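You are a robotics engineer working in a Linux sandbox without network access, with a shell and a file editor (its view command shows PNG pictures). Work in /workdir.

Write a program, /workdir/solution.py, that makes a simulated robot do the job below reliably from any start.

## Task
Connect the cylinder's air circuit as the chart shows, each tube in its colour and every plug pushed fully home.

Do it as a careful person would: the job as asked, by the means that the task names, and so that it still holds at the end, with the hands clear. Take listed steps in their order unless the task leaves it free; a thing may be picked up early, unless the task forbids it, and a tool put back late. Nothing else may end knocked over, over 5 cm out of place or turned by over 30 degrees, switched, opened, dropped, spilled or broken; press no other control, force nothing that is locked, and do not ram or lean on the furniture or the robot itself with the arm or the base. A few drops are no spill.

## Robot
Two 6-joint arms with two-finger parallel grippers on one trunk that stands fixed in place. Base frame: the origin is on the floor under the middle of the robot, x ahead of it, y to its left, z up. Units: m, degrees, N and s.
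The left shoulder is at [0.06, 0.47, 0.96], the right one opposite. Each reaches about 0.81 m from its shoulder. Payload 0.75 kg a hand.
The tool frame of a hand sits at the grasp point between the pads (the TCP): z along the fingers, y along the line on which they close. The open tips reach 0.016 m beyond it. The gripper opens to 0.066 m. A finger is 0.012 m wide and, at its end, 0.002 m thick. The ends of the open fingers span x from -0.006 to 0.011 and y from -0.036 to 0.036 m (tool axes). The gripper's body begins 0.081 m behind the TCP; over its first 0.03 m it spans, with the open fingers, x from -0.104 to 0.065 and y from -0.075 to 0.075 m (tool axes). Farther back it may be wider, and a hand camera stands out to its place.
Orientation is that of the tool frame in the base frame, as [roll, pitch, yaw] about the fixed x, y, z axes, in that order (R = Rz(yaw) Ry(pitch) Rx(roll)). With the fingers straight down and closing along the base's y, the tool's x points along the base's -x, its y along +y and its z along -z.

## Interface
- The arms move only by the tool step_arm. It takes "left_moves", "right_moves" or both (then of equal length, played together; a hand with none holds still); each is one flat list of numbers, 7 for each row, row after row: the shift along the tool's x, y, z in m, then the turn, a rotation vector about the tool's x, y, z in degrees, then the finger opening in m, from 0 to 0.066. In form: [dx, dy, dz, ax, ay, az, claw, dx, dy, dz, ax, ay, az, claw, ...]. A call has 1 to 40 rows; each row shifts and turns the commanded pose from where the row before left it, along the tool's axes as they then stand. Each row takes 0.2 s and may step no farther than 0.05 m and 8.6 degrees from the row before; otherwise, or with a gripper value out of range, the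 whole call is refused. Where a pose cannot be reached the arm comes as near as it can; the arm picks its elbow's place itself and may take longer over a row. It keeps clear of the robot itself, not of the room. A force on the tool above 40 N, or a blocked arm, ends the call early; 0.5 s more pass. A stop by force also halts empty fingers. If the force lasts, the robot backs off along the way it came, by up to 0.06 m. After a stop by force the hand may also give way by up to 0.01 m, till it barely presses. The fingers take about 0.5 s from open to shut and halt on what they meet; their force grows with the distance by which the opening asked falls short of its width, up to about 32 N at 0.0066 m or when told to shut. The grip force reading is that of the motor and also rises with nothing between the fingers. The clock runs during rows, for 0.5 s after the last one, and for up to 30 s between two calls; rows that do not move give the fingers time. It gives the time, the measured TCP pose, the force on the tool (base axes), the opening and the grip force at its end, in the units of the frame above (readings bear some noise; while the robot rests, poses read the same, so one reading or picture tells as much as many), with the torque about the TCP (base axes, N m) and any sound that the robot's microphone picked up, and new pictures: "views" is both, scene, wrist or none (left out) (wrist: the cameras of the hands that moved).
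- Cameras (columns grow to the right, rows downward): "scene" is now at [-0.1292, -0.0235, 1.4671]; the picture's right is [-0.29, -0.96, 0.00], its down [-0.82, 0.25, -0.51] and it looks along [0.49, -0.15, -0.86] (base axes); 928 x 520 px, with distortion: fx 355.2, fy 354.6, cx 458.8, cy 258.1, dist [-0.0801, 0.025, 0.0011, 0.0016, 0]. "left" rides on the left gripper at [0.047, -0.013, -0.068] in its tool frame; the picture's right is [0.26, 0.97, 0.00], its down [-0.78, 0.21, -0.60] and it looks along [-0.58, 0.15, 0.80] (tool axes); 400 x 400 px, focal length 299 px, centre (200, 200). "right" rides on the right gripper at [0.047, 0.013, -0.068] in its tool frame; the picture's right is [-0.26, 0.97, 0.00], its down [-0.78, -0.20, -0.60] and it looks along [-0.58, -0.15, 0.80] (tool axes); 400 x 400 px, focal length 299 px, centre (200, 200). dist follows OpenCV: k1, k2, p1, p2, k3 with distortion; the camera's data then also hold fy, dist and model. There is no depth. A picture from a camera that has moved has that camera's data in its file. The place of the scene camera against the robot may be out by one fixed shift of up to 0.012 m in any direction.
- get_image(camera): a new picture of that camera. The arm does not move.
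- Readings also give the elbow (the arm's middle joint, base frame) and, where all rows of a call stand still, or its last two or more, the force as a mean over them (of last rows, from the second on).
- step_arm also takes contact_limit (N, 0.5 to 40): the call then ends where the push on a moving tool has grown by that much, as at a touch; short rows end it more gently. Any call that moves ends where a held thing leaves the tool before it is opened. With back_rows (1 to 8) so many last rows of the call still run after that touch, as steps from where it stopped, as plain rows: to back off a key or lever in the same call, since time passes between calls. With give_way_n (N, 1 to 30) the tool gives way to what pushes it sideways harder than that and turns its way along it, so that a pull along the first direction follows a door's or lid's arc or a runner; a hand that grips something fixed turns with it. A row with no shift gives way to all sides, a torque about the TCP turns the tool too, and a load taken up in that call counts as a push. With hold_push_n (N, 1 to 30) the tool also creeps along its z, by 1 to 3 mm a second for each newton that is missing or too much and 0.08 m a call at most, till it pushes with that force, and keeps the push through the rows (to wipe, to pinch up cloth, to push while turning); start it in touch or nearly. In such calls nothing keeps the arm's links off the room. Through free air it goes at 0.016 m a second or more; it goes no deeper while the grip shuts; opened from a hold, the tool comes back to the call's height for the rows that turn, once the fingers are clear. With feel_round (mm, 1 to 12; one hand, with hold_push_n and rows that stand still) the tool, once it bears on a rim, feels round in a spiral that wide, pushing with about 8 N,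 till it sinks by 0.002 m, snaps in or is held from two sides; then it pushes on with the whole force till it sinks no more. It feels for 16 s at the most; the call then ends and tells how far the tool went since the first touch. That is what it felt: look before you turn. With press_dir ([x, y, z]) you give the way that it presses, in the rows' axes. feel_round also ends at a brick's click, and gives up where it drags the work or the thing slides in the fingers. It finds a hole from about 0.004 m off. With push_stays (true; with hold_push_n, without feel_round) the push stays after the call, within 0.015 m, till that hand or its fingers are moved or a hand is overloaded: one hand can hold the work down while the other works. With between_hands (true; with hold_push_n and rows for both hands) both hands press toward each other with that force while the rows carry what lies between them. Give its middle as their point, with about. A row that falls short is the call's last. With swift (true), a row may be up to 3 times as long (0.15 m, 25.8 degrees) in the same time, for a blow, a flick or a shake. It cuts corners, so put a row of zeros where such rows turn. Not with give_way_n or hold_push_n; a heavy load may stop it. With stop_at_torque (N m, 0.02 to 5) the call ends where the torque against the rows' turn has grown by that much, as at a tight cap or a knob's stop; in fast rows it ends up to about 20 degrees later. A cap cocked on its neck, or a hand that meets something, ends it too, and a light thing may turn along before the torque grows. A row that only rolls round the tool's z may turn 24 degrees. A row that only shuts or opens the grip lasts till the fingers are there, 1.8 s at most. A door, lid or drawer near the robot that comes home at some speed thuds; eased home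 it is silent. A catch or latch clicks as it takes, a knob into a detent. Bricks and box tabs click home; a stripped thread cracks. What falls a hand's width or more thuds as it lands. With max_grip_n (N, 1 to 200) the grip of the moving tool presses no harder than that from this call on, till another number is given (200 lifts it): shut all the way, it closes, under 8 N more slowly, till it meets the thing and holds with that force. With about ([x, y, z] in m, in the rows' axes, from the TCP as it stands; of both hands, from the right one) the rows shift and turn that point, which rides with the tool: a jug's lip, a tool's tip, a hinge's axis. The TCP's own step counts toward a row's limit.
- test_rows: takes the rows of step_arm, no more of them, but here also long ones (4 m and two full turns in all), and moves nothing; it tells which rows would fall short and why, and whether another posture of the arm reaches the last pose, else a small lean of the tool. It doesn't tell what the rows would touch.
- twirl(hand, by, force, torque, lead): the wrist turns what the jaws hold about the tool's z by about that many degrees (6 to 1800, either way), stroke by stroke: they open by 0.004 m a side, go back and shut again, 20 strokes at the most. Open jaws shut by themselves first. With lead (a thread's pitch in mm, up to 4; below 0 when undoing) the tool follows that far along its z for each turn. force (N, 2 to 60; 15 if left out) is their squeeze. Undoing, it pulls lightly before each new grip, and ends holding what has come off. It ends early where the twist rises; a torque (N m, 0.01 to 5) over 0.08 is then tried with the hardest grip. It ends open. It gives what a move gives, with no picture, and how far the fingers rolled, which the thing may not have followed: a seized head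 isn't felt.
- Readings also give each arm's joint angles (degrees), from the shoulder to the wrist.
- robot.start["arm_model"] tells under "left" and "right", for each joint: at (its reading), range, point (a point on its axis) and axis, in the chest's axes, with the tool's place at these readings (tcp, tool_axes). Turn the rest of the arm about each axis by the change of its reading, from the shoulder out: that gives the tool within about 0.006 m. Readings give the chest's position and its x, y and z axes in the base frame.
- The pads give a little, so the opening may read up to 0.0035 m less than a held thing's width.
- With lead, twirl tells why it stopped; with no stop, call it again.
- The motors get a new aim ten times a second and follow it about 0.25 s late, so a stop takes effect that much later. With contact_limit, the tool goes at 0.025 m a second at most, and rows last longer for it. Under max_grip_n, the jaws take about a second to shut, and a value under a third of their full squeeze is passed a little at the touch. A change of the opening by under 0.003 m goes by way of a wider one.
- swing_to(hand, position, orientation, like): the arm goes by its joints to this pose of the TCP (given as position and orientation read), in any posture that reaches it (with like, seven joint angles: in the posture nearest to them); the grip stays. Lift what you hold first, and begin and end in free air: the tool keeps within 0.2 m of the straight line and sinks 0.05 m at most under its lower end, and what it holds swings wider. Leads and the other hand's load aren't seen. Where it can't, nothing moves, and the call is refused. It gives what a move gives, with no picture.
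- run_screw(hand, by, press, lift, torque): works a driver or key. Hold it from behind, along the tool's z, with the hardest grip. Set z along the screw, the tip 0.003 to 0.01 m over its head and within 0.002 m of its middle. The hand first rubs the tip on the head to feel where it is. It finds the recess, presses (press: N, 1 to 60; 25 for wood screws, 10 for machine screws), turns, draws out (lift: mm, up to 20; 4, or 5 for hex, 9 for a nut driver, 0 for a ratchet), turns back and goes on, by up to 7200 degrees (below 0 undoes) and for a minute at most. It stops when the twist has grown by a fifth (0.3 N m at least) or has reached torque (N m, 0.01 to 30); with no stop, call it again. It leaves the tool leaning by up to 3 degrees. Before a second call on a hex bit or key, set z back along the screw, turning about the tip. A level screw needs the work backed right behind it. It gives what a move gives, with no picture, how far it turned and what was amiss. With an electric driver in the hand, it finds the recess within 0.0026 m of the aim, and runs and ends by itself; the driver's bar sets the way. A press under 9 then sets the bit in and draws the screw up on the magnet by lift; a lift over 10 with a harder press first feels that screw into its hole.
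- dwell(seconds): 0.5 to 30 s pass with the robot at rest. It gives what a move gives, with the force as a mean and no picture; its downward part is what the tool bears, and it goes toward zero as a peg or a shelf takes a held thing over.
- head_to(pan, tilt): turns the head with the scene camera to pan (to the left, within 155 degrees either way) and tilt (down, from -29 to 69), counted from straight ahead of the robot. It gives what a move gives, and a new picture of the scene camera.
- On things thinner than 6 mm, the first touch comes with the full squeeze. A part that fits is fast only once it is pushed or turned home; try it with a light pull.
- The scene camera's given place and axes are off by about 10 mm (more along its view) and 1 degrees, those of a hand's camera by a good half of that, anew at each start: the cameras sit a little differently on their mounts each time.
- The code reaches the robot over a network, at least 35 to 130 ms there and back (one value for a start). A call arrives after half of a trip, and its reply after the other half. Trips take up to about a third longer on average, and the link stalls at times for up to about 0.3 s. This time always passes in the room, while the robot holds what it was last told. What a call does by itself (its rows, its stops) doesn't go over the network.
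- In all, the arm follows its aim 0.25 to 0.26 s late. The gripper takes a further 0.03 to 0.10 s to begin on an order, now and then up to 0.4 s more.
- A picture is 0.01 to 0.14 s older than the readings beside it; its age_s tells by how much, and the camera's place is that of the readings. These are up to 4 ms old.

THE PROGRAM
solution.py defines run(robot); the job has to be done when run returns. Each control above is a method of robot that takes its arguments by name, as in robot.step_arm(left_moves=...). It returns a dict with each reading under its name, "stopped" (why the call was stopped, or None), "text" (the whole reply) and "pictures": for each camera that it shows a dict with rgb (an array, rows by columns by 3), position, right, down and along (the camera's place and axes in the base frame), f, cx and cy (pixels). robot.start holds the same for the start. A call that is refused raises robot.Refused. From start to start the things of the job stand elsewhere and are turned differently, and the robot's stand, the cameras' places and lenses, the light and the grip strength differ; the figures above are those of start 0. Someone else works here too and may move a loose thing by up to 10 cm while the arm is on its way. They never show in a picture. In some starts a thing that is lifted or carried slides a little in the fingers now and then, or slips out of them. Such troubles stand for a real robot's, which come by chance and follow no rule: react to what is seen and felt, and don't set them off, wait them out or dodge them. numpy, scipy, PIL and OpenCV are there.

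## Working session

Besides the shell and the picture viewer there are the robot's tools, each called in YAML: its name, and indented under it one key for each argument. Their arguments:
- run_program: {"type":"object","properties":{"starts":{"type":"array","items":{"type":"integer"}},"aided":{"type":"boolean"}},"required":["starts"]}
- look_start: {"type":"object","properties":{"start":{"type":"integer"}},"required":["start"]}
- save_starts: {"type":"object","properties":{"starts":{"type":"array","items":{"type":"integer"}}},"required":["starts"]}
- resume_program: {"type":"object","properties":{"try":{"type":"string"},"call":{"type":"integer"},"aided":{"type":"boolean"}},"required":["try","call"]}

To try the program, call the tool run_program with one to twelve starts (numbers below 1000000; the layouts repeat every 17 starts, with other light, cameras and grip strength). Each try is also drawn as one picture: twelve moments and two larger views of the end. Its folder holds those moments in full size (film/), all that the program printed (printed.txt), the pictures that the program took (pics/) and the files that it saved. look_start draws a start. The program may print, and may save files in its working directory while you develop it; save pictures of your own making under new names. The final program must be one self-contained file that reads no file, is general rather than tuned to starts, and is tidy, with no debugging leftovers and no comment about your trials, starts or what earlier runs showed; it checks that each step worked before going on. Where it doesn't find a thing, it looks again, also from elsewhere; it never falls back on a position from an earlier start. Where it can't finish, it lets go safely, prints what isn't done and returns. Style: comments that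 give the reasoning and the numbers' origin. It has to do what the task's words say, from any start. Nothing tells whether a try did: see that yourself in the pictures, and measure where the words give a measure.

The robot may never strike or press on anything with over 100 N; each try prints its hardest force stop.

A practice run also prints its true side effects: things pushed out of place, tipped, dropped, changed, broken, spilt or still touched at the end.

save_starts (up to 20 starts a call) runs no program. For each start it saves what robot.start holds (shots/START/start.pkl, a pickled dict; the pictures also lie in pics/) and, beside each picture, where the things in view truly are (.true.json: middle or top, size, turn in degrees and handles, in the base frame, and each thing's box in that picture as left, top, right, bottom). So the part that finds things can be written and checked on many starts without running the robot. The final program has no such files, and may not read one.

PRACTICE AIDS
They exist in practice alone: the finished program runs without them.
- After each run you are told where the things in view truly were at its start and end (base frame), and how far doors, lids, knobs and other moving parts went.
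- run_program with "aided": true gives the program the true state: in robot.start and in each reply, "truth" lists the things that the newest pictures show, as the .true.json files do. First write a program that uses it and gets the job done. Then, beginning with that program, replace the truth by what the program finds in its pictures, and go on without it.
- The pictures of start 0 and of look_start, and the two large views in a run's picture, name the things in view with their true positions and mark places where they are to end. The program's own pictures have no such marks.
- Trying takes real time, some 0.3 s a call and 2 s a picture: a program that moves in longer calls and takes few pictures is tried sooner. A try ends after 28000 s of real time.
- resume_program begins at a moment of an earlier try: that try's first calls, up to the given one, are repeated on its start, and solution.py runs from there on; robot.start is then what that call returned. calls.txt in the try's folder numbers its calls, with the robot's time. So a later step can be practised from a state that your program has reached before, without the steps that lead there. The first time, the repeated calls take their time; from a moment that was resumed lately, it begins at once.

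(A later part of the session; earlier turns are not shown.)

```bash
cd /workdir && cat dev/parts/20_arm.py dev/parts/30_bench.py
```

```text
# ---------------------------------------------------------------------------------------------------- The arms

# Link lengths and joint ranges, from robot.start["arm_model"]; its third joint is fixed and left out.
UPPER_ARM, ELBOW_CRANK, FOREARM, WRIST_TO_TCP = 0.3059, 11.31, 0.300, 0.1997
SHOULDER = {"left": np.array([0.06, 0.47, 0.96]), "right": np.array([0.06, -0.47, 0.96])}
MIRROR = {"left": np.array([-1, 1, 1, -1, 1, -1]), "right": np.ones(6)}
JOINT_LOW = np.array([-170, -98, 24, -168, -100, -170])
JOINT_HIGH = np.array([170, 67, 168, 168, 121, 170])
# How stiff the joints are, in N m per radian: the ratio of their torque to their lag behind the aim.
STIFFNESS = np.array([290, 230, 200, 40, 140, 40.0])
# Just under what step_arm allows for a row, and the most rows in a call.
ROW_SHIFT, ROW_TURN, MOST_ROWS = 0.049, 8.5, 40
WIDE_OPEN = 0.066


def forward(hand, joints):
    """TCP, tool axes and wrist at these joint angles."""
    q = joints * MIRROR[hand]
    axes = rot_z(q[0])
    elbow = SHOULDER[hand] + (axes @ rot_y(q[1] + ELBOW_CRANK))[:, 2] * UPPER_ARM
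    axes = axes @ rot_y(q[1] + q[2])
    wrist = elbow + axes[:, 2] * FOREARM
    axes = axes @ rot_z(q[3]) @ rot_y(q[4]) @ rot_z(q[5])
    return wrist + axes[:, 2] * WRIST_TO_TCP, axes, wrist


def inverse(hand, place, axes, near=None):
    """Joint angles for a pose, of the two wrist postures the one nearer to `near`; None if out of reach."""
    reach = place - axes[:, 2] * WRIST_TO_TCP - SHOULDER[hand]
    d = np.linalg.norm(reach)
    if not 0.05 < d < UPPER_ARM + FOREARM:
        return None
    bend = np.degrees(np.arccos((d * d - UPPER_ARM**2 - FOREARM**2) / (2 * UPPER_ARM * FOREARM)))
    rise = np.degrees(np.arccos(reach[2] / d) - np.arccos((d * d + UPPER_ARM**2 - FOREARM**2) / (2 * d * UPPER_ARM)))
    m = (rot_z(bearing(reach)) @ rot_y(rise + bend)).T @ axes
    roll, pitch = bearing(m[:, 2]), np.degrees(np.arccos(np.clip(m[2, 2], -1, 1)))
    spin = bearing(((rot_z(roll) @ rot_y(pitch)).T @ m)[:, 0])
    found = []
    for wrist in ((roll, pitch, spin), (roll + 180, -pitch, spin + 180)):
        q = np.array([bearing(reach), rise - ELBOW_CRANK, bend + ELBOW_CRANK, *wrist]) * MIRROR[hand]
        q[3:] = (q[3:] + 180) % 360 - 180
        if np.all((JOINT_LOW <= q) & (q <= JOINT_HIGH)):
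            found.append(q)
    near = np.zeros(6) if near is None else near
    return min(found, key=lambda q: np.abs(q - near)[3:].sum() + abs(q[3]), default=None)


def jacobian(hand, joints):
    """Shift of the TCP (rows 0-2) and turn of the tool (rows 3-5) for each radian of each joint."""
    place, axes, _ = forward(hand, joints)
    columns = []
    for step in np.eye(6) * 0.01:
        p, a, _ = forward(hand, joints + step)
        columns.append(np.r_[p - place, rot_vector(a @ axes.T)] / np.radians(0.01))
    return np.array(columns).T


def with_wrist_fixed(hand, joints, place):
    """These joint angles with the first three changed so that the TCP is at `place`."""
    q = joints.copy()
    for _ in range(12):
        miss = place - forward(hand, q)[0]
        if np.linalg.norm(miss) < 1e-5:
            break
        q[:3] += np.clip(np.degrees(np.linalg.lstsq(jacobian(hand, q)[:3, :3], miss, rcond=0.02)[0]), -8, 8)
        q = np.clip(q, JOINT_LOW, JOINT_HIGH)
    return q


class Arm:
    """One arm, moved by its joints so that their friction and give can be allowed for.

    A joint only starts to turn once its aim leads it by the friction's dead band. So each aim
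    is the wanted angle, plus that lead toward the side the joint is to turn to, plus a bias
    (sag and the like) that is learned from where each free move came to rest.
    """

    def __init__(self, robot, hand):
        self.robot, self.hand = robot, hand
        self.bias, self.side = np.zeros(6), np.zeros(6)
        # A plug snaps as it latches, and pops if it is torn out again.
        self.snapped = self.popped = False
        self.wanted = self.joint_readings(robot.start)
        self.read(robot.start)
        self.opening = self.gap
        self.command, self.aim, self.command_known = (self.place, self.axes), self.joints, True

    def joint_readings(self, reply):
        return np.delete(reply[self.hand + "_joint angles"], 2).astype(float)

    def read(self, reply):
        hand, self.reply = self.hand, reply
        self.snapped |= "snap" in str(reply.get("heard"))
        self.popped |= "pop" in str(reply.get("heard"))
        self.place = np.array(reply[hand + "_position"])
        self.axes = Rotation.from_euler("xyz", reply[hand + "_orientation"], degrees=True).as_matrix()
        self.gap = reply[hand + "_finger_gap"]
        self.force, self.moment = np.array(reply[hand + "_force"]), np.array(reply[hand + "_moment"])
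        q = self.joint_readings(reply)
        # With the wrist nearly straight its two roll joints trade angles freely; that is no error.
        if np.abs(q - self.wanted)[[3, 5]].max() < 15:
            q[[3, 5]] = self.wanted[[3, 5]]
        # The joint readings are rounded to 0.1 degrees, 1 mm at the hand; the TCP's reading is finer.
        self.joints = with_wrist_fixed(hand, q, self.place)

    def azimuth_to(self, point):
        return bearing(point - SHOULDER[self.hand])

    def dead_band(self, joints):
        """Lag at which each joint starts to turn, in degrees; the shoulder's grows with the arm's weight on it."""
        lever = np.linalg.norm((forward(self.hand, joints)[2] - SHOULDER[self.hand])[:2])
        return np.array([0.1, 2.1 * lever, 0.25, 0.0, 0.15, 0.0])

    def send(self, aims, **options):
        """Plays joint aims as rows of step_arm, with these of its options; False if the robot stopped early.

        The robot rounds rows to 0.1 mm and 0.01 degrees. They are rounded here first, so that
        the commanded pose, from which each row starts, stays known.
        """
        rows = []
        place, axes = self.command
        for aim in aims:
            goal, goal_axes, _ = forward(self.hand, aim)
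            angle = np.degrees(np.linalg.norm(rot_vector(axes.T @ goal_axes)))
            for to_go in range(int(1 + max(distance(goal, place) / ROW_SHIFT, angle / ROW_TURN)), 0, -1):
                shift = np.round((goal - place) @ axes / to_go, 4)
                turn = np.round(np.degrees(rot_vector(axes.T @ goal_axes)) / to_go, 2)
                rows.append([*shift, *turn, self.opening])
                place, axes = place + axes @ shift, axes @ rot_about(np.radians(turn))
        self.command, self.aim = (place, axes), aims[-1]
        for first in range(0, len(rows), MOST_ROWS):
            moves = [float(x) for row in rows[first:first + MOST_ROWS] for x in row]
            self.read(self.robot.step_arm(**{self.hand + "_moves": moves}, **options))
            if self.reply["stopped"] or "out of reach" in self.reply["text"]:
                self.rest()
                return False
        return True

    def set_fingers(self, opening, rows=1):
        self.opening = opening
        self.send([self.aim] * rows)

    def wait(self, seconds):
        self.read(self.robot.dwell(seconds=seconds))

    def rest(self):
        """After a move that the robot ended by itself, its command is where the hand is."""
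        self.wanted = self.joint_readings(self.reply)
        self.command, self.aim = (self.place, self.axes), self.joints

    def feel_round(self):
        """Lets the robot feel for a hole under the hand. If that ends without a stop, the command is left unknown."""
        moves = {self.hand + "_moves": [0, 0, 0, 0, 0, 0, self.opening] * 5}
        down = -UP @ self.command[1]
        self.read(self.robot.step_arm(**moves, hold_push_n=5, feel_round=4, press_dir=down.tolist()))
        self.rest()
        self.command_known = bool(self.reply["stopped"])

    def resume(self):
        """Takes up free movement from where the hand is. An unknown command is guessed, until a swing sets it."""
        self.wanted = self.joints
        if not self.command_known:
            self.aim = self.joints + self.bias
            self.command = forward(self.hand, self.aim)[:2]

    def swing(self, joints):
        """Goes to these joint angles by an absolute command, which also clears what error the rows have summed up."""
        place, axes, _ = forward(self.hand, joints + self.bias)
        orientation = Rotation.from_matrix(axes).as_euler("xyz", degrees=True)
        try:
            reply = self.robot.swing_to(hand=self.hand, position=place.tolist(), orientation=orientation.tolist(),
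                                        like=np.insert(joints, 2, 0).tolist())
        except self.robot.Refused:
            return
        self.wanted = joints
        self.read(reply)
        self.command, self.aim, self.command_known = (place, axes), joints + self.bias, True
        if reply["stopped"]:
            self.rest()

    def follow(self, path, press=None, **options):
        """Moves through joint angles. With `press` (N) the hand may meet something, and bears down on it that hard."""
        aims, anchor = [], self.joints.copy()
        for q in path:
            # Steps that move the hand by less than about 0.5 mm are not worth reversing a joint for.
            turning = np.abs(q - anchor) > [0.03, 0.12, 0.06, 0.1, 0.1, 0.1]
            self.side[turning] = np.sign(q - anchor)[turning]
            anchor[turning] = q[turning]
            aims.append(q + self.bias + self.side * self.dead_band(q))
        if press:
            aims[-1] = aims[-1] - np.degrees(jacobian(self.hand, path[-1])[2] * press / STIFFNESS)
        self.wanted = path[-1]
        done = self.send(aims, **options)
        if done and press is None and self.command_known:
            self.bias = np.clip(self.bias + (self.wanted - self.joints) * [1, 1, 1, 0, 0.5, 0], -3, 3)
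        return done

    def bear(self, upward, lever, sway=0.0):
        """Shifts the aim so that the hand, touching at `lever` from the TCP, is pushed up with this force.

        The arm is far stiffer along its reach than up and down, so an aim that merely lies lower would
        also push sideways. Friction still leaves some 8 N of side force unknown; a sideways push
        of `sway` N that goes round twice passes through the point where there is none.
        """
        j = jacobian(self.hand, self.joints)

        def lead(force, moment):
            return np.degrees(j.T @ np.r_[force, moment] / STIFFNESS)

        turning = np.linalg.solve(j[:3, :3], -UP) * np.sign(upward)
        friction = np.r_[np.tanh(2 * turning), 0, 0, 0] * self.dead_band(self.joints)
        centre = self.aim + friction + lead(self.force - UP * upward, self.moment - np.cross(lever, UP * upward))
        # The circle swells and dies away, and is narrower across the arm, where there is less friction.
        reach = rot_z(self.azimuth_to(self.place))
        circle = [reach @ (heading(60 * i) * [1, 0.6, 0]) * sway * min(1, i / 2, (14 - i) / 3)
                  for i in range(15 if sway else 1)]
        return self.send([centre + lead(force, np.cross(lever, force)) for force in circle])

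    def path_to(self, place, goal, start, step):
        """Joint path on which the TCP goes straight to `place` while the wrist turns evenly to its angles in `goal`."""
        q, path = start, []
        begin, wrist = forward(self.hand, start)[0], start[3:].copy()
        n = int(1 + max(distance(place, begin) / step, distance(goal[3:], wrist) / 6))
        for i in range(1, n + 1):
            q = np.r_[q[:3], wrist + (goal[3:] - wrist) * i / n]
            q = with_wrist_fixed(self.hand, q, begin + (place - begin) * i / n)
            path.append(q)
        return path

    def pursue(self, plan, **options):
        """Follows the path that `plan` gives, planning anew if the robot breaks off where the wrist is straight."""
        for _ in range(5):
            path = plan()
            if path and self.follow(path, **options):
                return True
            if not path or self.reply["stopped"]:
                break
        return False

    def travel(self, place, axes, step=0.025):
        """Straight to a pose, by `step` a row. False if it is not reached."""
        def plan():
            goal = inverse(self.hand, place, axes, self.joints)
            return None if goal is None else self.path_to(place, goal, self.joints, step)

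        return self.pursue(plan)

    def nearby(self, place, turn=(0, 0, 0)):
        """Joint angles for a place close by, with the tool turned a little from how it was last wanted.

        The solution is damped and cares little for yaw, as the wrist is often nearly straight, where it cannot yaw.
        """
        q, weights = self.wanted.copy(), np.array([1, 1, 1, 0.1, 0.1, 0.02])
        axes = rot_about(turn) @ forward(self.hand, q)[1]
        for _ in range(3):
            j = jacobian(self.hand, q) * weights[:, None]
            p, a, _ = forward(self.hand, q)
            miss = np.r_[place - p, rot_vector(axes @ a.T)] * weights
            q += np.degrees(np.linalg.solve(j.T @ j + 0.02**2 * np.eye(6), j.T @ miss))
        return with_wrist_fixed(self.hand, np.clip(q, JOINT_LOW, JOINT_HIGH), place)

    def settle(self, place, across=0.0007, height=0.0015):
        """Small moves until the TCP reads within these distances of `place`. False if the hand runs into something."""
        for _ in range(5):
            miss = place - self.place
            if np.hypot(*miss[:2]) < across and abs(miss[2]) < height:
                break
            # Reversing the shoulder for a small error of height would spoil more than it mends.
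            self.follow([self.nearby(place - UP * miss[2] * (abs(miss[2]) < height))])
            # Friction alone reads as up to 15 N.
            if self.reply["stopped"] or self.force[2] > 15:
                return False
        return True


# ---------------------------------------------------------------------------------------------------- The bench

# The circuit on the chart: tube colour and its two ports. M is the main valve, P the push-button valve,
# A and B the distributor, C and R the cylinder's ends. Far ports come first, so that no tube arches in their way.
CIRCUIT = [("red", "R", "M2"), ("red", "C", "M4"), ("yellow", "M14", "P2"), ("blue", "P1", "A"), ("blue", "M1", "B")]
PORT_COLOUR = {name: colour for colour, *ports in CIRCUIT for name in ports}
COLOURS = sorted(set(PORT_COLOUR.values()))

# The board is one fixed assembly, square to the bench; only its place varies. Its measures, from the hand
# cameras' pictures, are in mm from the top of port M14: ports as (x, y), parts as (x0, x1, y0, y1, top).
TABLE, PORT_TOP = 0.740, 0.791
PORTS = {name: np.array([x, y, 0]) / 1000 for name, (x, y) in {
    "M14": (0, 0), "M1": (-26, -64), "M4": (26, -42), "M2": (26, -88), "C": (140, 69), "R": (140, -51),
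    "P2": (50, 102), "P1": (50, 144), "B": (-35, 114), "A": (-35, 164)}.items()}
PARTS = {name: np.array(box) / 1000 for name, box in {
    "plate": (-100, 173, -135, 220, -35), "valve": (-56, 42, -109, 17, -13), "silencers": (-78, -56, -92, -35, -18),
    "button valve": (17, 66, 77, 205, -13), "button": (34, 66, 170, 202, 10), "distributor": (-63, -17, 88, 185, -13),
    "hose": (-92, -63, 170, 186, -15), "cylinder": (112, 150, -110, 88, -13)}.items()}
BOARD_MIDDLE, PARTS_TOP = np.array([0.04, 0.04, 0]), PORT_TOP - 0.013
COLLAR_RADIUS, BORE_RING_RADIUS = 0.0075, 0.0039

# The chart is 0.42 m wide and leans back by 30 degrees, whose tangent is 0.57.
CHART_HALF_WIDTH, CHART_LEAN = 0.21, 0.57
# The robot's own deck, with the margin that test_rows keeps from it.
DECK_FRONT, DECK_TOP = 0.178, 0.86

# A plug is a coloured sleeve, a hex nut and a stem, measured in the hand cameras' pictures. Its middle is where
# sleeve and nut meet, and its tip lies TIP ahead of that.
SLEEVE, PLUG_RADIUS, TIP, STEM = 0.018, 0.0063, 0.020, 0.012
SLEEVE_CENTRE = 0.0095
# A tube's length, and how far from one plug's port it lets the other lie. Held up, that one hangs below and ahead.
TUBE_LENGTH, TETHER, HANGS_BELOW, HANGS_AHEAD = 0.39, 0.31, 0.33, 0.06
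# The two corners of a finger's end in the tool frame, the one on the camera's side first.
FINGERTIP = np.array([[0.0072, 0, 0.016], [-0.0022, 0, 0.016]])

Plug = namedtuple("Plug", "middle tip")


def sleeve_of(plug):
    return plug.middle - plug.tip * SLEEVE_CENTRE


def lie_alike(a, b):
    """Whether two sightings are of one plug that has not moved, within the scene camera's scatter."""
    return distance(a.middle, b.middle) < 0.012 and angle_between(a.tip, b.tip) < 30


def hand_points(hand, opening):
    """Points on the outside of a hand, in its tool frame; the first eight are the fingertips' corners.

    In order: the wedge-shaped fingers, the camera, the fingers' rail, the gripper's motor and the wrist.
    """
    def box(xs, ys, zs):
        return list(product(xs, ys, zs))

    points = []
    for share in (0, 0.15, 0.3, 0.5, 0.75, 1):
        x, y = FINGERTIP[:, 0] + np.array([0.024, -0.027]) * share, opening / 2 + 0.002 + 0.028 * share
        points += box(x, (-y, -opening / 2, opening / 2, y), [FINGERTIP[0, 2] - 0.074 * share])
    camera = -0.013 if hand == "left" else 0.013
    points += box((0.04, 0.065), camera + np.array([-0.012, 0, 0.012]), (-0.068, -0.09))
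    points += box((-0.02, 0.02), np.linspace(-0.075, 0.075, 11), (-0.081, -0.108))
    points += box((-0.12, -0.1, -0.08, -0.05), (-0.02, -0.007, 0.007, 0.02), (-0.107, -0.13, -0.15))
    points += box((-0.035, 0.035), (-0.035, 0, 0.035), (-0.13, -0.16, -0.19, -0.22))
    return np.array(points)


class Bench:
    """Where the board is, which ports are plugged, and how high things stand on the bench."""

    def __init__(self, origin, chart, chart_yaw, plugged=()):
        self.origin, self.chart, self.chart_yaw, self.plugged = origin, chart, chart_yaw, set(plugged)
        # Ports in which a plug may stand without being latched.
        self.doubtful = set()
        # The loose plugs as last seen, and the grasps that have failed, each with its plug.
        self.lying, self.missed = [], []

    def port(self, name):
        return self.origin + PORTS[name]

    def anchor(self, ports):
        """The one of a tube's ports that is plugged already, or None."""
        return next((name for name in ports if name in self.plugged), None)

    def seated(self, name):
        """A plug that is home in this port."""
        return Plug(self.port(name) + UP * (TIP - STEM), -UP)

    def fixed_colour(self, colour):
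        """Points on what might be taken for a lying plug of this colour: seated plugs, collars, the supply hose."""
        seated = [self.port(name) + UP * height for name in self.plugged for height in (0.013, 0.021)
                  if PORT_COLOUR[name] == colour]
        if colour != "blue":
            return seated
        hose = [self.origin + np.array([x, 178, z]) / 1000 for x, z in ((-66, -22), (-75, -22), (-84, -24), (-87, -32))]
        return seated + [self.port(name) - UP * 0.003 for name in PORTS] + hose

    def height(self, points, margin=0.0):
        """Top of what stands under each point or within `margin` of it."""
        ports = [(x - 0.008, x + 0.008, y - 0.008, y + 0.008, 0.035 * (name in self.plugged))
                 for name, (x, y, _) in PORTS.items()]
        x0, x1, y0, y1, top = np.array([*PARTS.values(), *ports]).T
        x, y = np.moveaxis(points[..., None, :2] - self.origin[:2], -1, 0)
        wide = np.asarray(margin)[..., None]
        over = (x0 - wide < x) & (x < x1 + wide) & (y0 - wide < y) & (y < y1 + wide)
        # The chart's place is only known to 0.01 m.
        behind, along, _ = np.moveaxis((points - self.chart) @ rot_z(self.chart_yaw), -1, 0)
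        chart = TABLE + (behind + margin + 0.01) / CHART_LEAN * (np.abs(along) < CHART_HALF_WIDTH + margin + 0.01)
        deck = DECK_TOP * (points[..., 0] < DECK_FRONT + margin)
        return np.maximum.reduce([np.where(over, PORT_TOP + top, TABLE).max(-1), chart, deck])

    def near_plug(self, points, room, but=None):
        """Whether, seen from above, a point is within `room` of a loose plug's axis. `but` is a plug to leave out."""
        for plug in self.lying:
            along, aside, _ = np.transpose((points - plug.middle) @ rot_z(bearing(plug.tip)))
            beyond = along - np.clip(along, -SLEEVE, TIP - STEM)
            if np.any(np.hypot(beyond, aside) < room) and not (but and lie_alike(plug, but)):
                return True
        return False

    def is_open_table(self, point):
        """Whether a point is well clear of the board, the chart and the bench's edges.

        Those are 0.27 m in front of the board's middle and over 0.5 m to either side.
        """
        x, y, _ = point - self.origin - BOARD_MIDDLE
        return x > -0.2 and abs(y) < 0.47 and self.height(point, 0.03) <= TABLE

    def clearance(self, hand, place, axes, opening, slack=0.003):
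        """Least height of the hand, its fingertips apart, over what is within `slack` of it.

        The hand's orientation may be off by some 5 degrees, so the slack grows by 0.08 of the distance from the TCP.
        """
        local = hand_points(hand, opening)[8:]
        points = place + local @ axes.T
        return (points[:, 2] - self.height(points, slack + 0.08 * np.linalg.norm(local, axis=1))).min()
```

```bash
cd /workdir && cat dev/parts/35_plan.py
```

```text
# ---------------------------------------------------------------------------------------------------- Planning

# The fingers' slant to a plug, the best first. At the port it is also their lean from upright.
# Below 50 the gripper's motor meets the table at the grasp; above 66 the camera no longer sees the port.
PLUGGING_SLANTS = (55, 52, 58, 61, 64, 66)
# This leaves 7 mm on either side of the sleeve.
GRASP_OPENING = 0.026
# Where there is no room for that, a plug can still be fetched out with the fingers less open: by its sleeve,
# by the tube right behind it or by its stem. As (along, opening, the slants that keep the fingers off the rest).
TIGHT_GRIPS = ((0, 0.019, (75, 90, 105)), (-0.019, 0.014, (75, 90)), (0.0255, 0.014, (90, 105)))
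# What it costs that there is no grasp at all: more than the most awkward one.
NO_GRASP = 12

# `flipped` has the camera on the side of the plug's tube. `swing` is how far the hand is turned off the plug's
# direction; the closing pads bring the plug into line. `roll` leans the hand to one side. `along` moves the
# grasp from the sleeve toward the tip, and `slack` is the room kept beside the fingers.
Grasp = namedtuple("Grasp", "cost hand slant flipped swing roll along opening slack",
                   defaults=(False, 0, 0, 0, GRASP_OPENING, 0.003))
# A way to hold a plug, whatever its place.
Way = namedtuple("Way", "cost hand slant flipped")
# A hand, the port it plugs into, the ways to hold the plug for that, and where the tube's other plug is to lie.
Route = namedtuple("Route", "cost hand port ways site")
# Points along the stretch by which a tube is taken, and the poses through which it is then dragged.
Drag = namedtuple("Drag", "stretch poses")

# Ways to hold a plug that is only handed over, and ways to hold one that is only laid somewhere better.
LIFTING_WAYS = [Way(abs(slant - 65) / 15, hand, slant, False) for hand in SHOULDER for slant in (65, 55, 75, 90)]
CARRYING_WAYS = [Way(abs(slant - 90) / 15, hand, slant, flipped) for hand in SHOULDER
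                 for flipped, slants in ((False, (90, 75, 105, 60, 52)), (True, (90, 75, 105))) for slant in slants]


def ways_of(hand, ways):
    return [way for way in ways if way.hand == hand]


def within_reach(hand, place, axes):
    """Whether the arm reaches a pose with some degrees of each joint to spare for the small moves that follow."""
    q, spare = inverse(hand, place, axes), np.array([5, 3, 6, 8, 5, 8])
    return q is not None and np.all((JOINT_LOW + spare <= q) & (q <= JOINT_HIGH - spare))


def seat(slant, flipped=False):
    """A plug, in the tool frame, that is well gripped with the fingers at `slant` to it.

    The fingertips reach past its axis by nearly its radius, and stay 3 mm behind the nut:
    gripped by the nut, which is wider than the sleeve, a plug pivots at a light touch.
    """
    s, c = np.sin(np.radians(slant)), np.cos(np.radians(slant))
    tip, below = np.array([[s, 0, c], [-c, 0, s]]) * [-1 if flipped else 1, 1, 1]
    return Plug(tip * ((FINGERTIP @ tip).max() + 0.003) + below * ((FINGERTIP @ below).max() - 0.0057), tip)


def approach(bench, hand, name, slant):
    """Azimuth from which this hand has room to push a plug into a port at this slant, or None.

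    If it can, the wrist stays bent by 10 degrees: when it is straight, feeling for the bore sets it spinning.
    """
    port = bench.port(name)
    for least_bend, turn in product((10, 0), (0, -6, 6, -12, 12, -18, 18)):
        azimuth = bearing(port - SHOULDER[hand]) + turn
        axes = leaning(azimuth, slant)
        place = port + UP * (TIP - STEM) - axes @ seat(slant).middle
        if (within_reach(hand, place, axes) and within_reach(hand, place + UP * 0.06, axes)
                and abs(inverse(hand, place, axes)[4]) >= least_bend
                and bench.clearance(hand, place, axes, GRASP_OPENING) > 0.006):
            return azimuth
    return None


def plugging_ways(bench, name):
    """The ways to hold a plug in which it can go straight on into this port."""
    return [Way(abs(slant - PLUGGING_SLANTS[0]) / 5, hand, slant, False)
            for hand, slant in product(SHOULDER, PLUGGING_SLANTS) if approach(bench, hand, name, slant) is not None]


def grasp_pose(plug, grasp):
    """TCP and tool axes for a grasp of this plug."""
    tip = rot_z(grasp.swing) @ plug.tip
    above = rot_about(tip * np.radians(grasp.roll)) @ unit(UP - tip * tip[2])
    s, c = np.sin(np.radians(grasp.slant)), np.cos(np.radians(grasp.slant))
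    z, x = c * tip - s * above, (s * tip + c * above) * (-1 if grasp.flipped else 1)
    axes = np.c_[x, np.cross(z, x), z]
    return plug.middle + plug.tip * grasp.along - axes @ seat(grasp.slant, grasp.flipped).middle, axes


def can_grasp(bench, plug, grasp):
    """Whether a grasp, and the look from above it, are in reach, with only the fingertips near the bench."""
    place, axes = grasp_pose(plug, grasp)
    if not all(within_reach(grasp.hand, place + UP * height, axes) for height in (0, 0.07)):
        return False
    fingertips = place + hand_points(grasp.hand, grasp.opening)[:8] @ axes.T
    return ((fingertips[:, 2] - bench.height(fingertips, grasp.slack)).min() > -0.004
            and bench.clearance(grasp.hand, place, axes, grasp.opening, grasp.slack) > 0.003 + max(grasp.slack, 0)
            and not bench.near_plug(fingertips, PLUG_RADIUS + grasp.slack, plug))


def tight_grasps(ways):
    """Grasps for a cramped place. As a last resort the fingers may brush the board: they are wedges, and give."""
    choices = product(ways, (0, -12, 12), (0, -12, 12, -24, 24), TIGHT_GRIPS, (0.002, 0, -0.003))
    return [Grasp(way.cost + 5 + abs(swing) / 8 + abs(roll) / 12 - 1500 * slack, *way[1:], swing, roll, *grip, slack)
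            for way, swing, roll, (*grip, slants), slack in choices if way.slant in slants]


def best_grasp(bench, plug, ways, rolls=(0, -8, 8), tight=False):
    """The most forgiving grasp, held in one of these ways, that is in reach and clear; or None."""
    choices = [Grasp(way.cost + (swing / 12) ** 2 + abs(roll) / 5, *way[1:], swing, roll)
               for way, swing, roll in product(ways, (0, -10, 10, -20, 20, -28, 28), rolls)]
    if tight:
        choices += tight_grasps(ways)
    missed = [old for where, old in bench.missed if lie_alike(where, plug)]

    def cost(new):
        """A grasp much like one that has failed here gives way to others."""
        return new.cost + 3 * sum((old.hand, old.along, old.opening) == (new.hand, new.along, new.opening)
                                  and abs(old.swing - new.swing) + abs(old.slant - new.slant) <= 10 for old in missed)

    possible = (grasp for grasp in sorted(choices, key=cost) if can_grasp(bench, plug, grasp))
    return next((grasp._replace(cost=cost(grasp)) for grasp in possible), None)


def turned(plug, degrees):
    return Plug(plug.middle, rot_z(degrees) @ plug.tip)


def grasp_cost(bench, plug, ways):
    grasp = best_grasp(bench, plug, ways, rolls=(0,))
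    return grasp.cost if grasp else NO_GRASP


def hanging_pose(hand, point):
    """TCP and azimuth from which a tube's free plug hangs at this point."""
    azimuth = bearing(point - SHOULDER[hand])
    return point - heading(azimuth) * HANGS_AHEAD + UP * HANGS_BELOW, azimuth


def landing(site):
    """Where to set a free plug down, to be dragged to a site; dragging turns it to point away from its port."""
    return site.middle + site.tip * 0.05


def over_landing(site):
    """Where the free plug hangs before it comes down aslant, so that it topples with its tip away from the port."""
    return landing(site) + site.tip * 0.035 + UP * 0.045


def can_hang(hand, site):
    place, azimuth = hanging_pose(hand, over_landing(site))
    axes = leaning(azimuth, PLUGGING_SLANTS[0])
    return all(within_reach(hand, place + UP * height, axes) for height in (-0.03, 0.02))


def tail_sites(bench, anchor, ways, radius):
    """Where, at this distance from port `anchor` and pointing away from it, a plug is grasped in one of these ways.

    Gives (cost, plug), the best first. A plug only lands near where it is aimed, and turned by
    some 25 degrees, so each site counts by its surroundings.
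    """
    def cost(site):
        if not (bench.is_open_table(site.middle) and bench.is_open_table(landing(site))):
            return NO_GRASP
        return np.mean([grasp_cost(bench, turned(site, turn), ways) for turn in (-25, 0, 25)])

    centre = at_height(bench.port(anchor), TABLE + PLUG_RADIUS)
    sites = [Plug(centre + heading(a) * radius, heading(a)) for a in range(0, 360, 10)]
    costs = np.array([cost(site) for site in sites])
    around = (np.roll(costs, 1) + 2 * costs + np.roll(costs, -1)) / 4
    return [(around[i], sites[i]) for i in np.argsort(around) if costs[i] < NO_GRASP]


def resting_sites(bench, anchor, ways):
    """Like tail_sites, for a plug that a hand lays down. That of a loose tube goes beside the board, pointing at it."""
    if anchor:
        return tail_sites(bench, anchor, ways, TETHER - 0.03)
    centre = at_height(bench.origin + BOARD_MIDDLE, TABLE + PLUG_RADIUS)
    sites = [Plug(centre + [x, 0.25 * side, 0], heading(turn - 90 * side))
             for side, x, turn in product((-1, 1), (-0.09, -0.04, 0.01, 0.06, -0.14), (-25, 0, 25))]
    rated = [(grasp_cost(bench, site, ways), site) for site in sites]
    return sorted((pair for pair in rated if pair[0] < NO_GRASP), key=lambda pair: pair[0])


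def laying_site(bench, sites, way):
    """The best of these sites, turned a little if need be, at which a plug held in this way can be laid; or None."""
    # A plug may roll a little when it is let go, so it is given 0.04 m of room if there is that much.
    sites = [(cost + 6 * bench.near_plug(site.middle, 0.04), site) for cost, site in sites]
    rated = [(cost + abs(turn) / 8, turned(site, turn)) for cost, site in sites for turn in (0, -15, 15, -30, 30)]
    rated.sort(key=lambda pair: pair[0])
    return next((pair for pair in rated if can_grasp(bench, pair[1], Grasp(*way))), None)


def grip_on_tube(bench, stretch):
    """A plug whose grasp takes this stretch of tube, 5 mm deeper than by a sleeve if there is room below."""
    middle = len(stretch) // 2
    height = max(stretch[middle, 2] - 0.005, bench.height(stretch[middle]) + PLUG_RADIUS)
    return Plug(at_height(stretch[middle], height), unit(stretch[middle + 2] - stretch[middle - 2]))


def drag_poses(bench, anchor, length, grip, grasp, site):
    """Poses that lift a tube, gripped at `length` from its first plug, and lower it toward a site; or None.

    If that plug is seated at `anchor`, they leave the tube slack: its bends there and at the fingers take up length.
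    """
    def tethered(point):
        if not anchor:
            return point
        root = sleeve_of(bench.seated(anchor))
        return root + (point - root) * min(1, (0.85 * length - 0.02) / distance(point, root))

    end = tethered(site.middle)
    start, start_axes = grasp_pose(grip, grasp)
    place, axes = grasp_pose(Plug(at_height(end, bench.height(end, 0.02) + 0.02), site.tip), grasp._replace(swing=0))
    # So high that what hangs from the fingers clears the seated plugs.
    lift = UP * (max(TUBE_LENGTH - length, 0 if anchor else length) + 0.08)
    poses = [(tethered(start + lift), start_axes), (tethered(place + lift), axes), (place, axes)]
    possible = all(within_reach(grasp.hand, *pose) and bench.clearance(grasp.hand, *pose, GRASP_OPENING) > 0.006
                   for pose in poses)
    return poses if possible else None


def best_drag(bench, anchor, length, stretch, hand, sites):
    """Cost, grasp and poses for dragging a tube by this stretch toward one of these sites; or None."""
    grip = grip_on_tube(bench, stretch)
    ends = sorted(((cost / 2 + abs(turn) / 20, turned(site, turn)) for cost, site in sites[:12]
                   for turn in (0, -25, 25, -50, 50)), key=lambda pair: pair[0])
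    grasps = [best_grasp(bench, grip, [way], rolls=(0,)) for way in ways_of(hand, CARRYING_WAYS)]
    for grasp, (cost, site) in product(sorted(filter(None, grasps))[:3], ends):
        if poses := drag_poses(bench, anchor, length, grip, grasp, site):
            return grasp.cost + cost, grasp, poses
    return None


def routes(bench, ports):
    """The routes that a tube's next plug can take."""
    free, found = [name for name in ports if name not in bench.plugged], []
    for name in free:
        ways, sites = plugging_ways(bench, name), [(0, None)]
        for other in set(free) - {name}:
            after = Bench(bench.origin, bench.chart, bench.chart_yaw, bench.plugged | {name})
            sites = tail_sites(after, name, plugging_ways(after, other), TETHER)
        for hand in SHOULDER:
            best = next(((cost, site) for cost, site in sites if site is None or can_hang(hand, site)), None)
            if best and ways_of(hand, ways):
                found.append(Route(best[0], hand, name, ways_of(hand, ways), best[1]))
    return found
```

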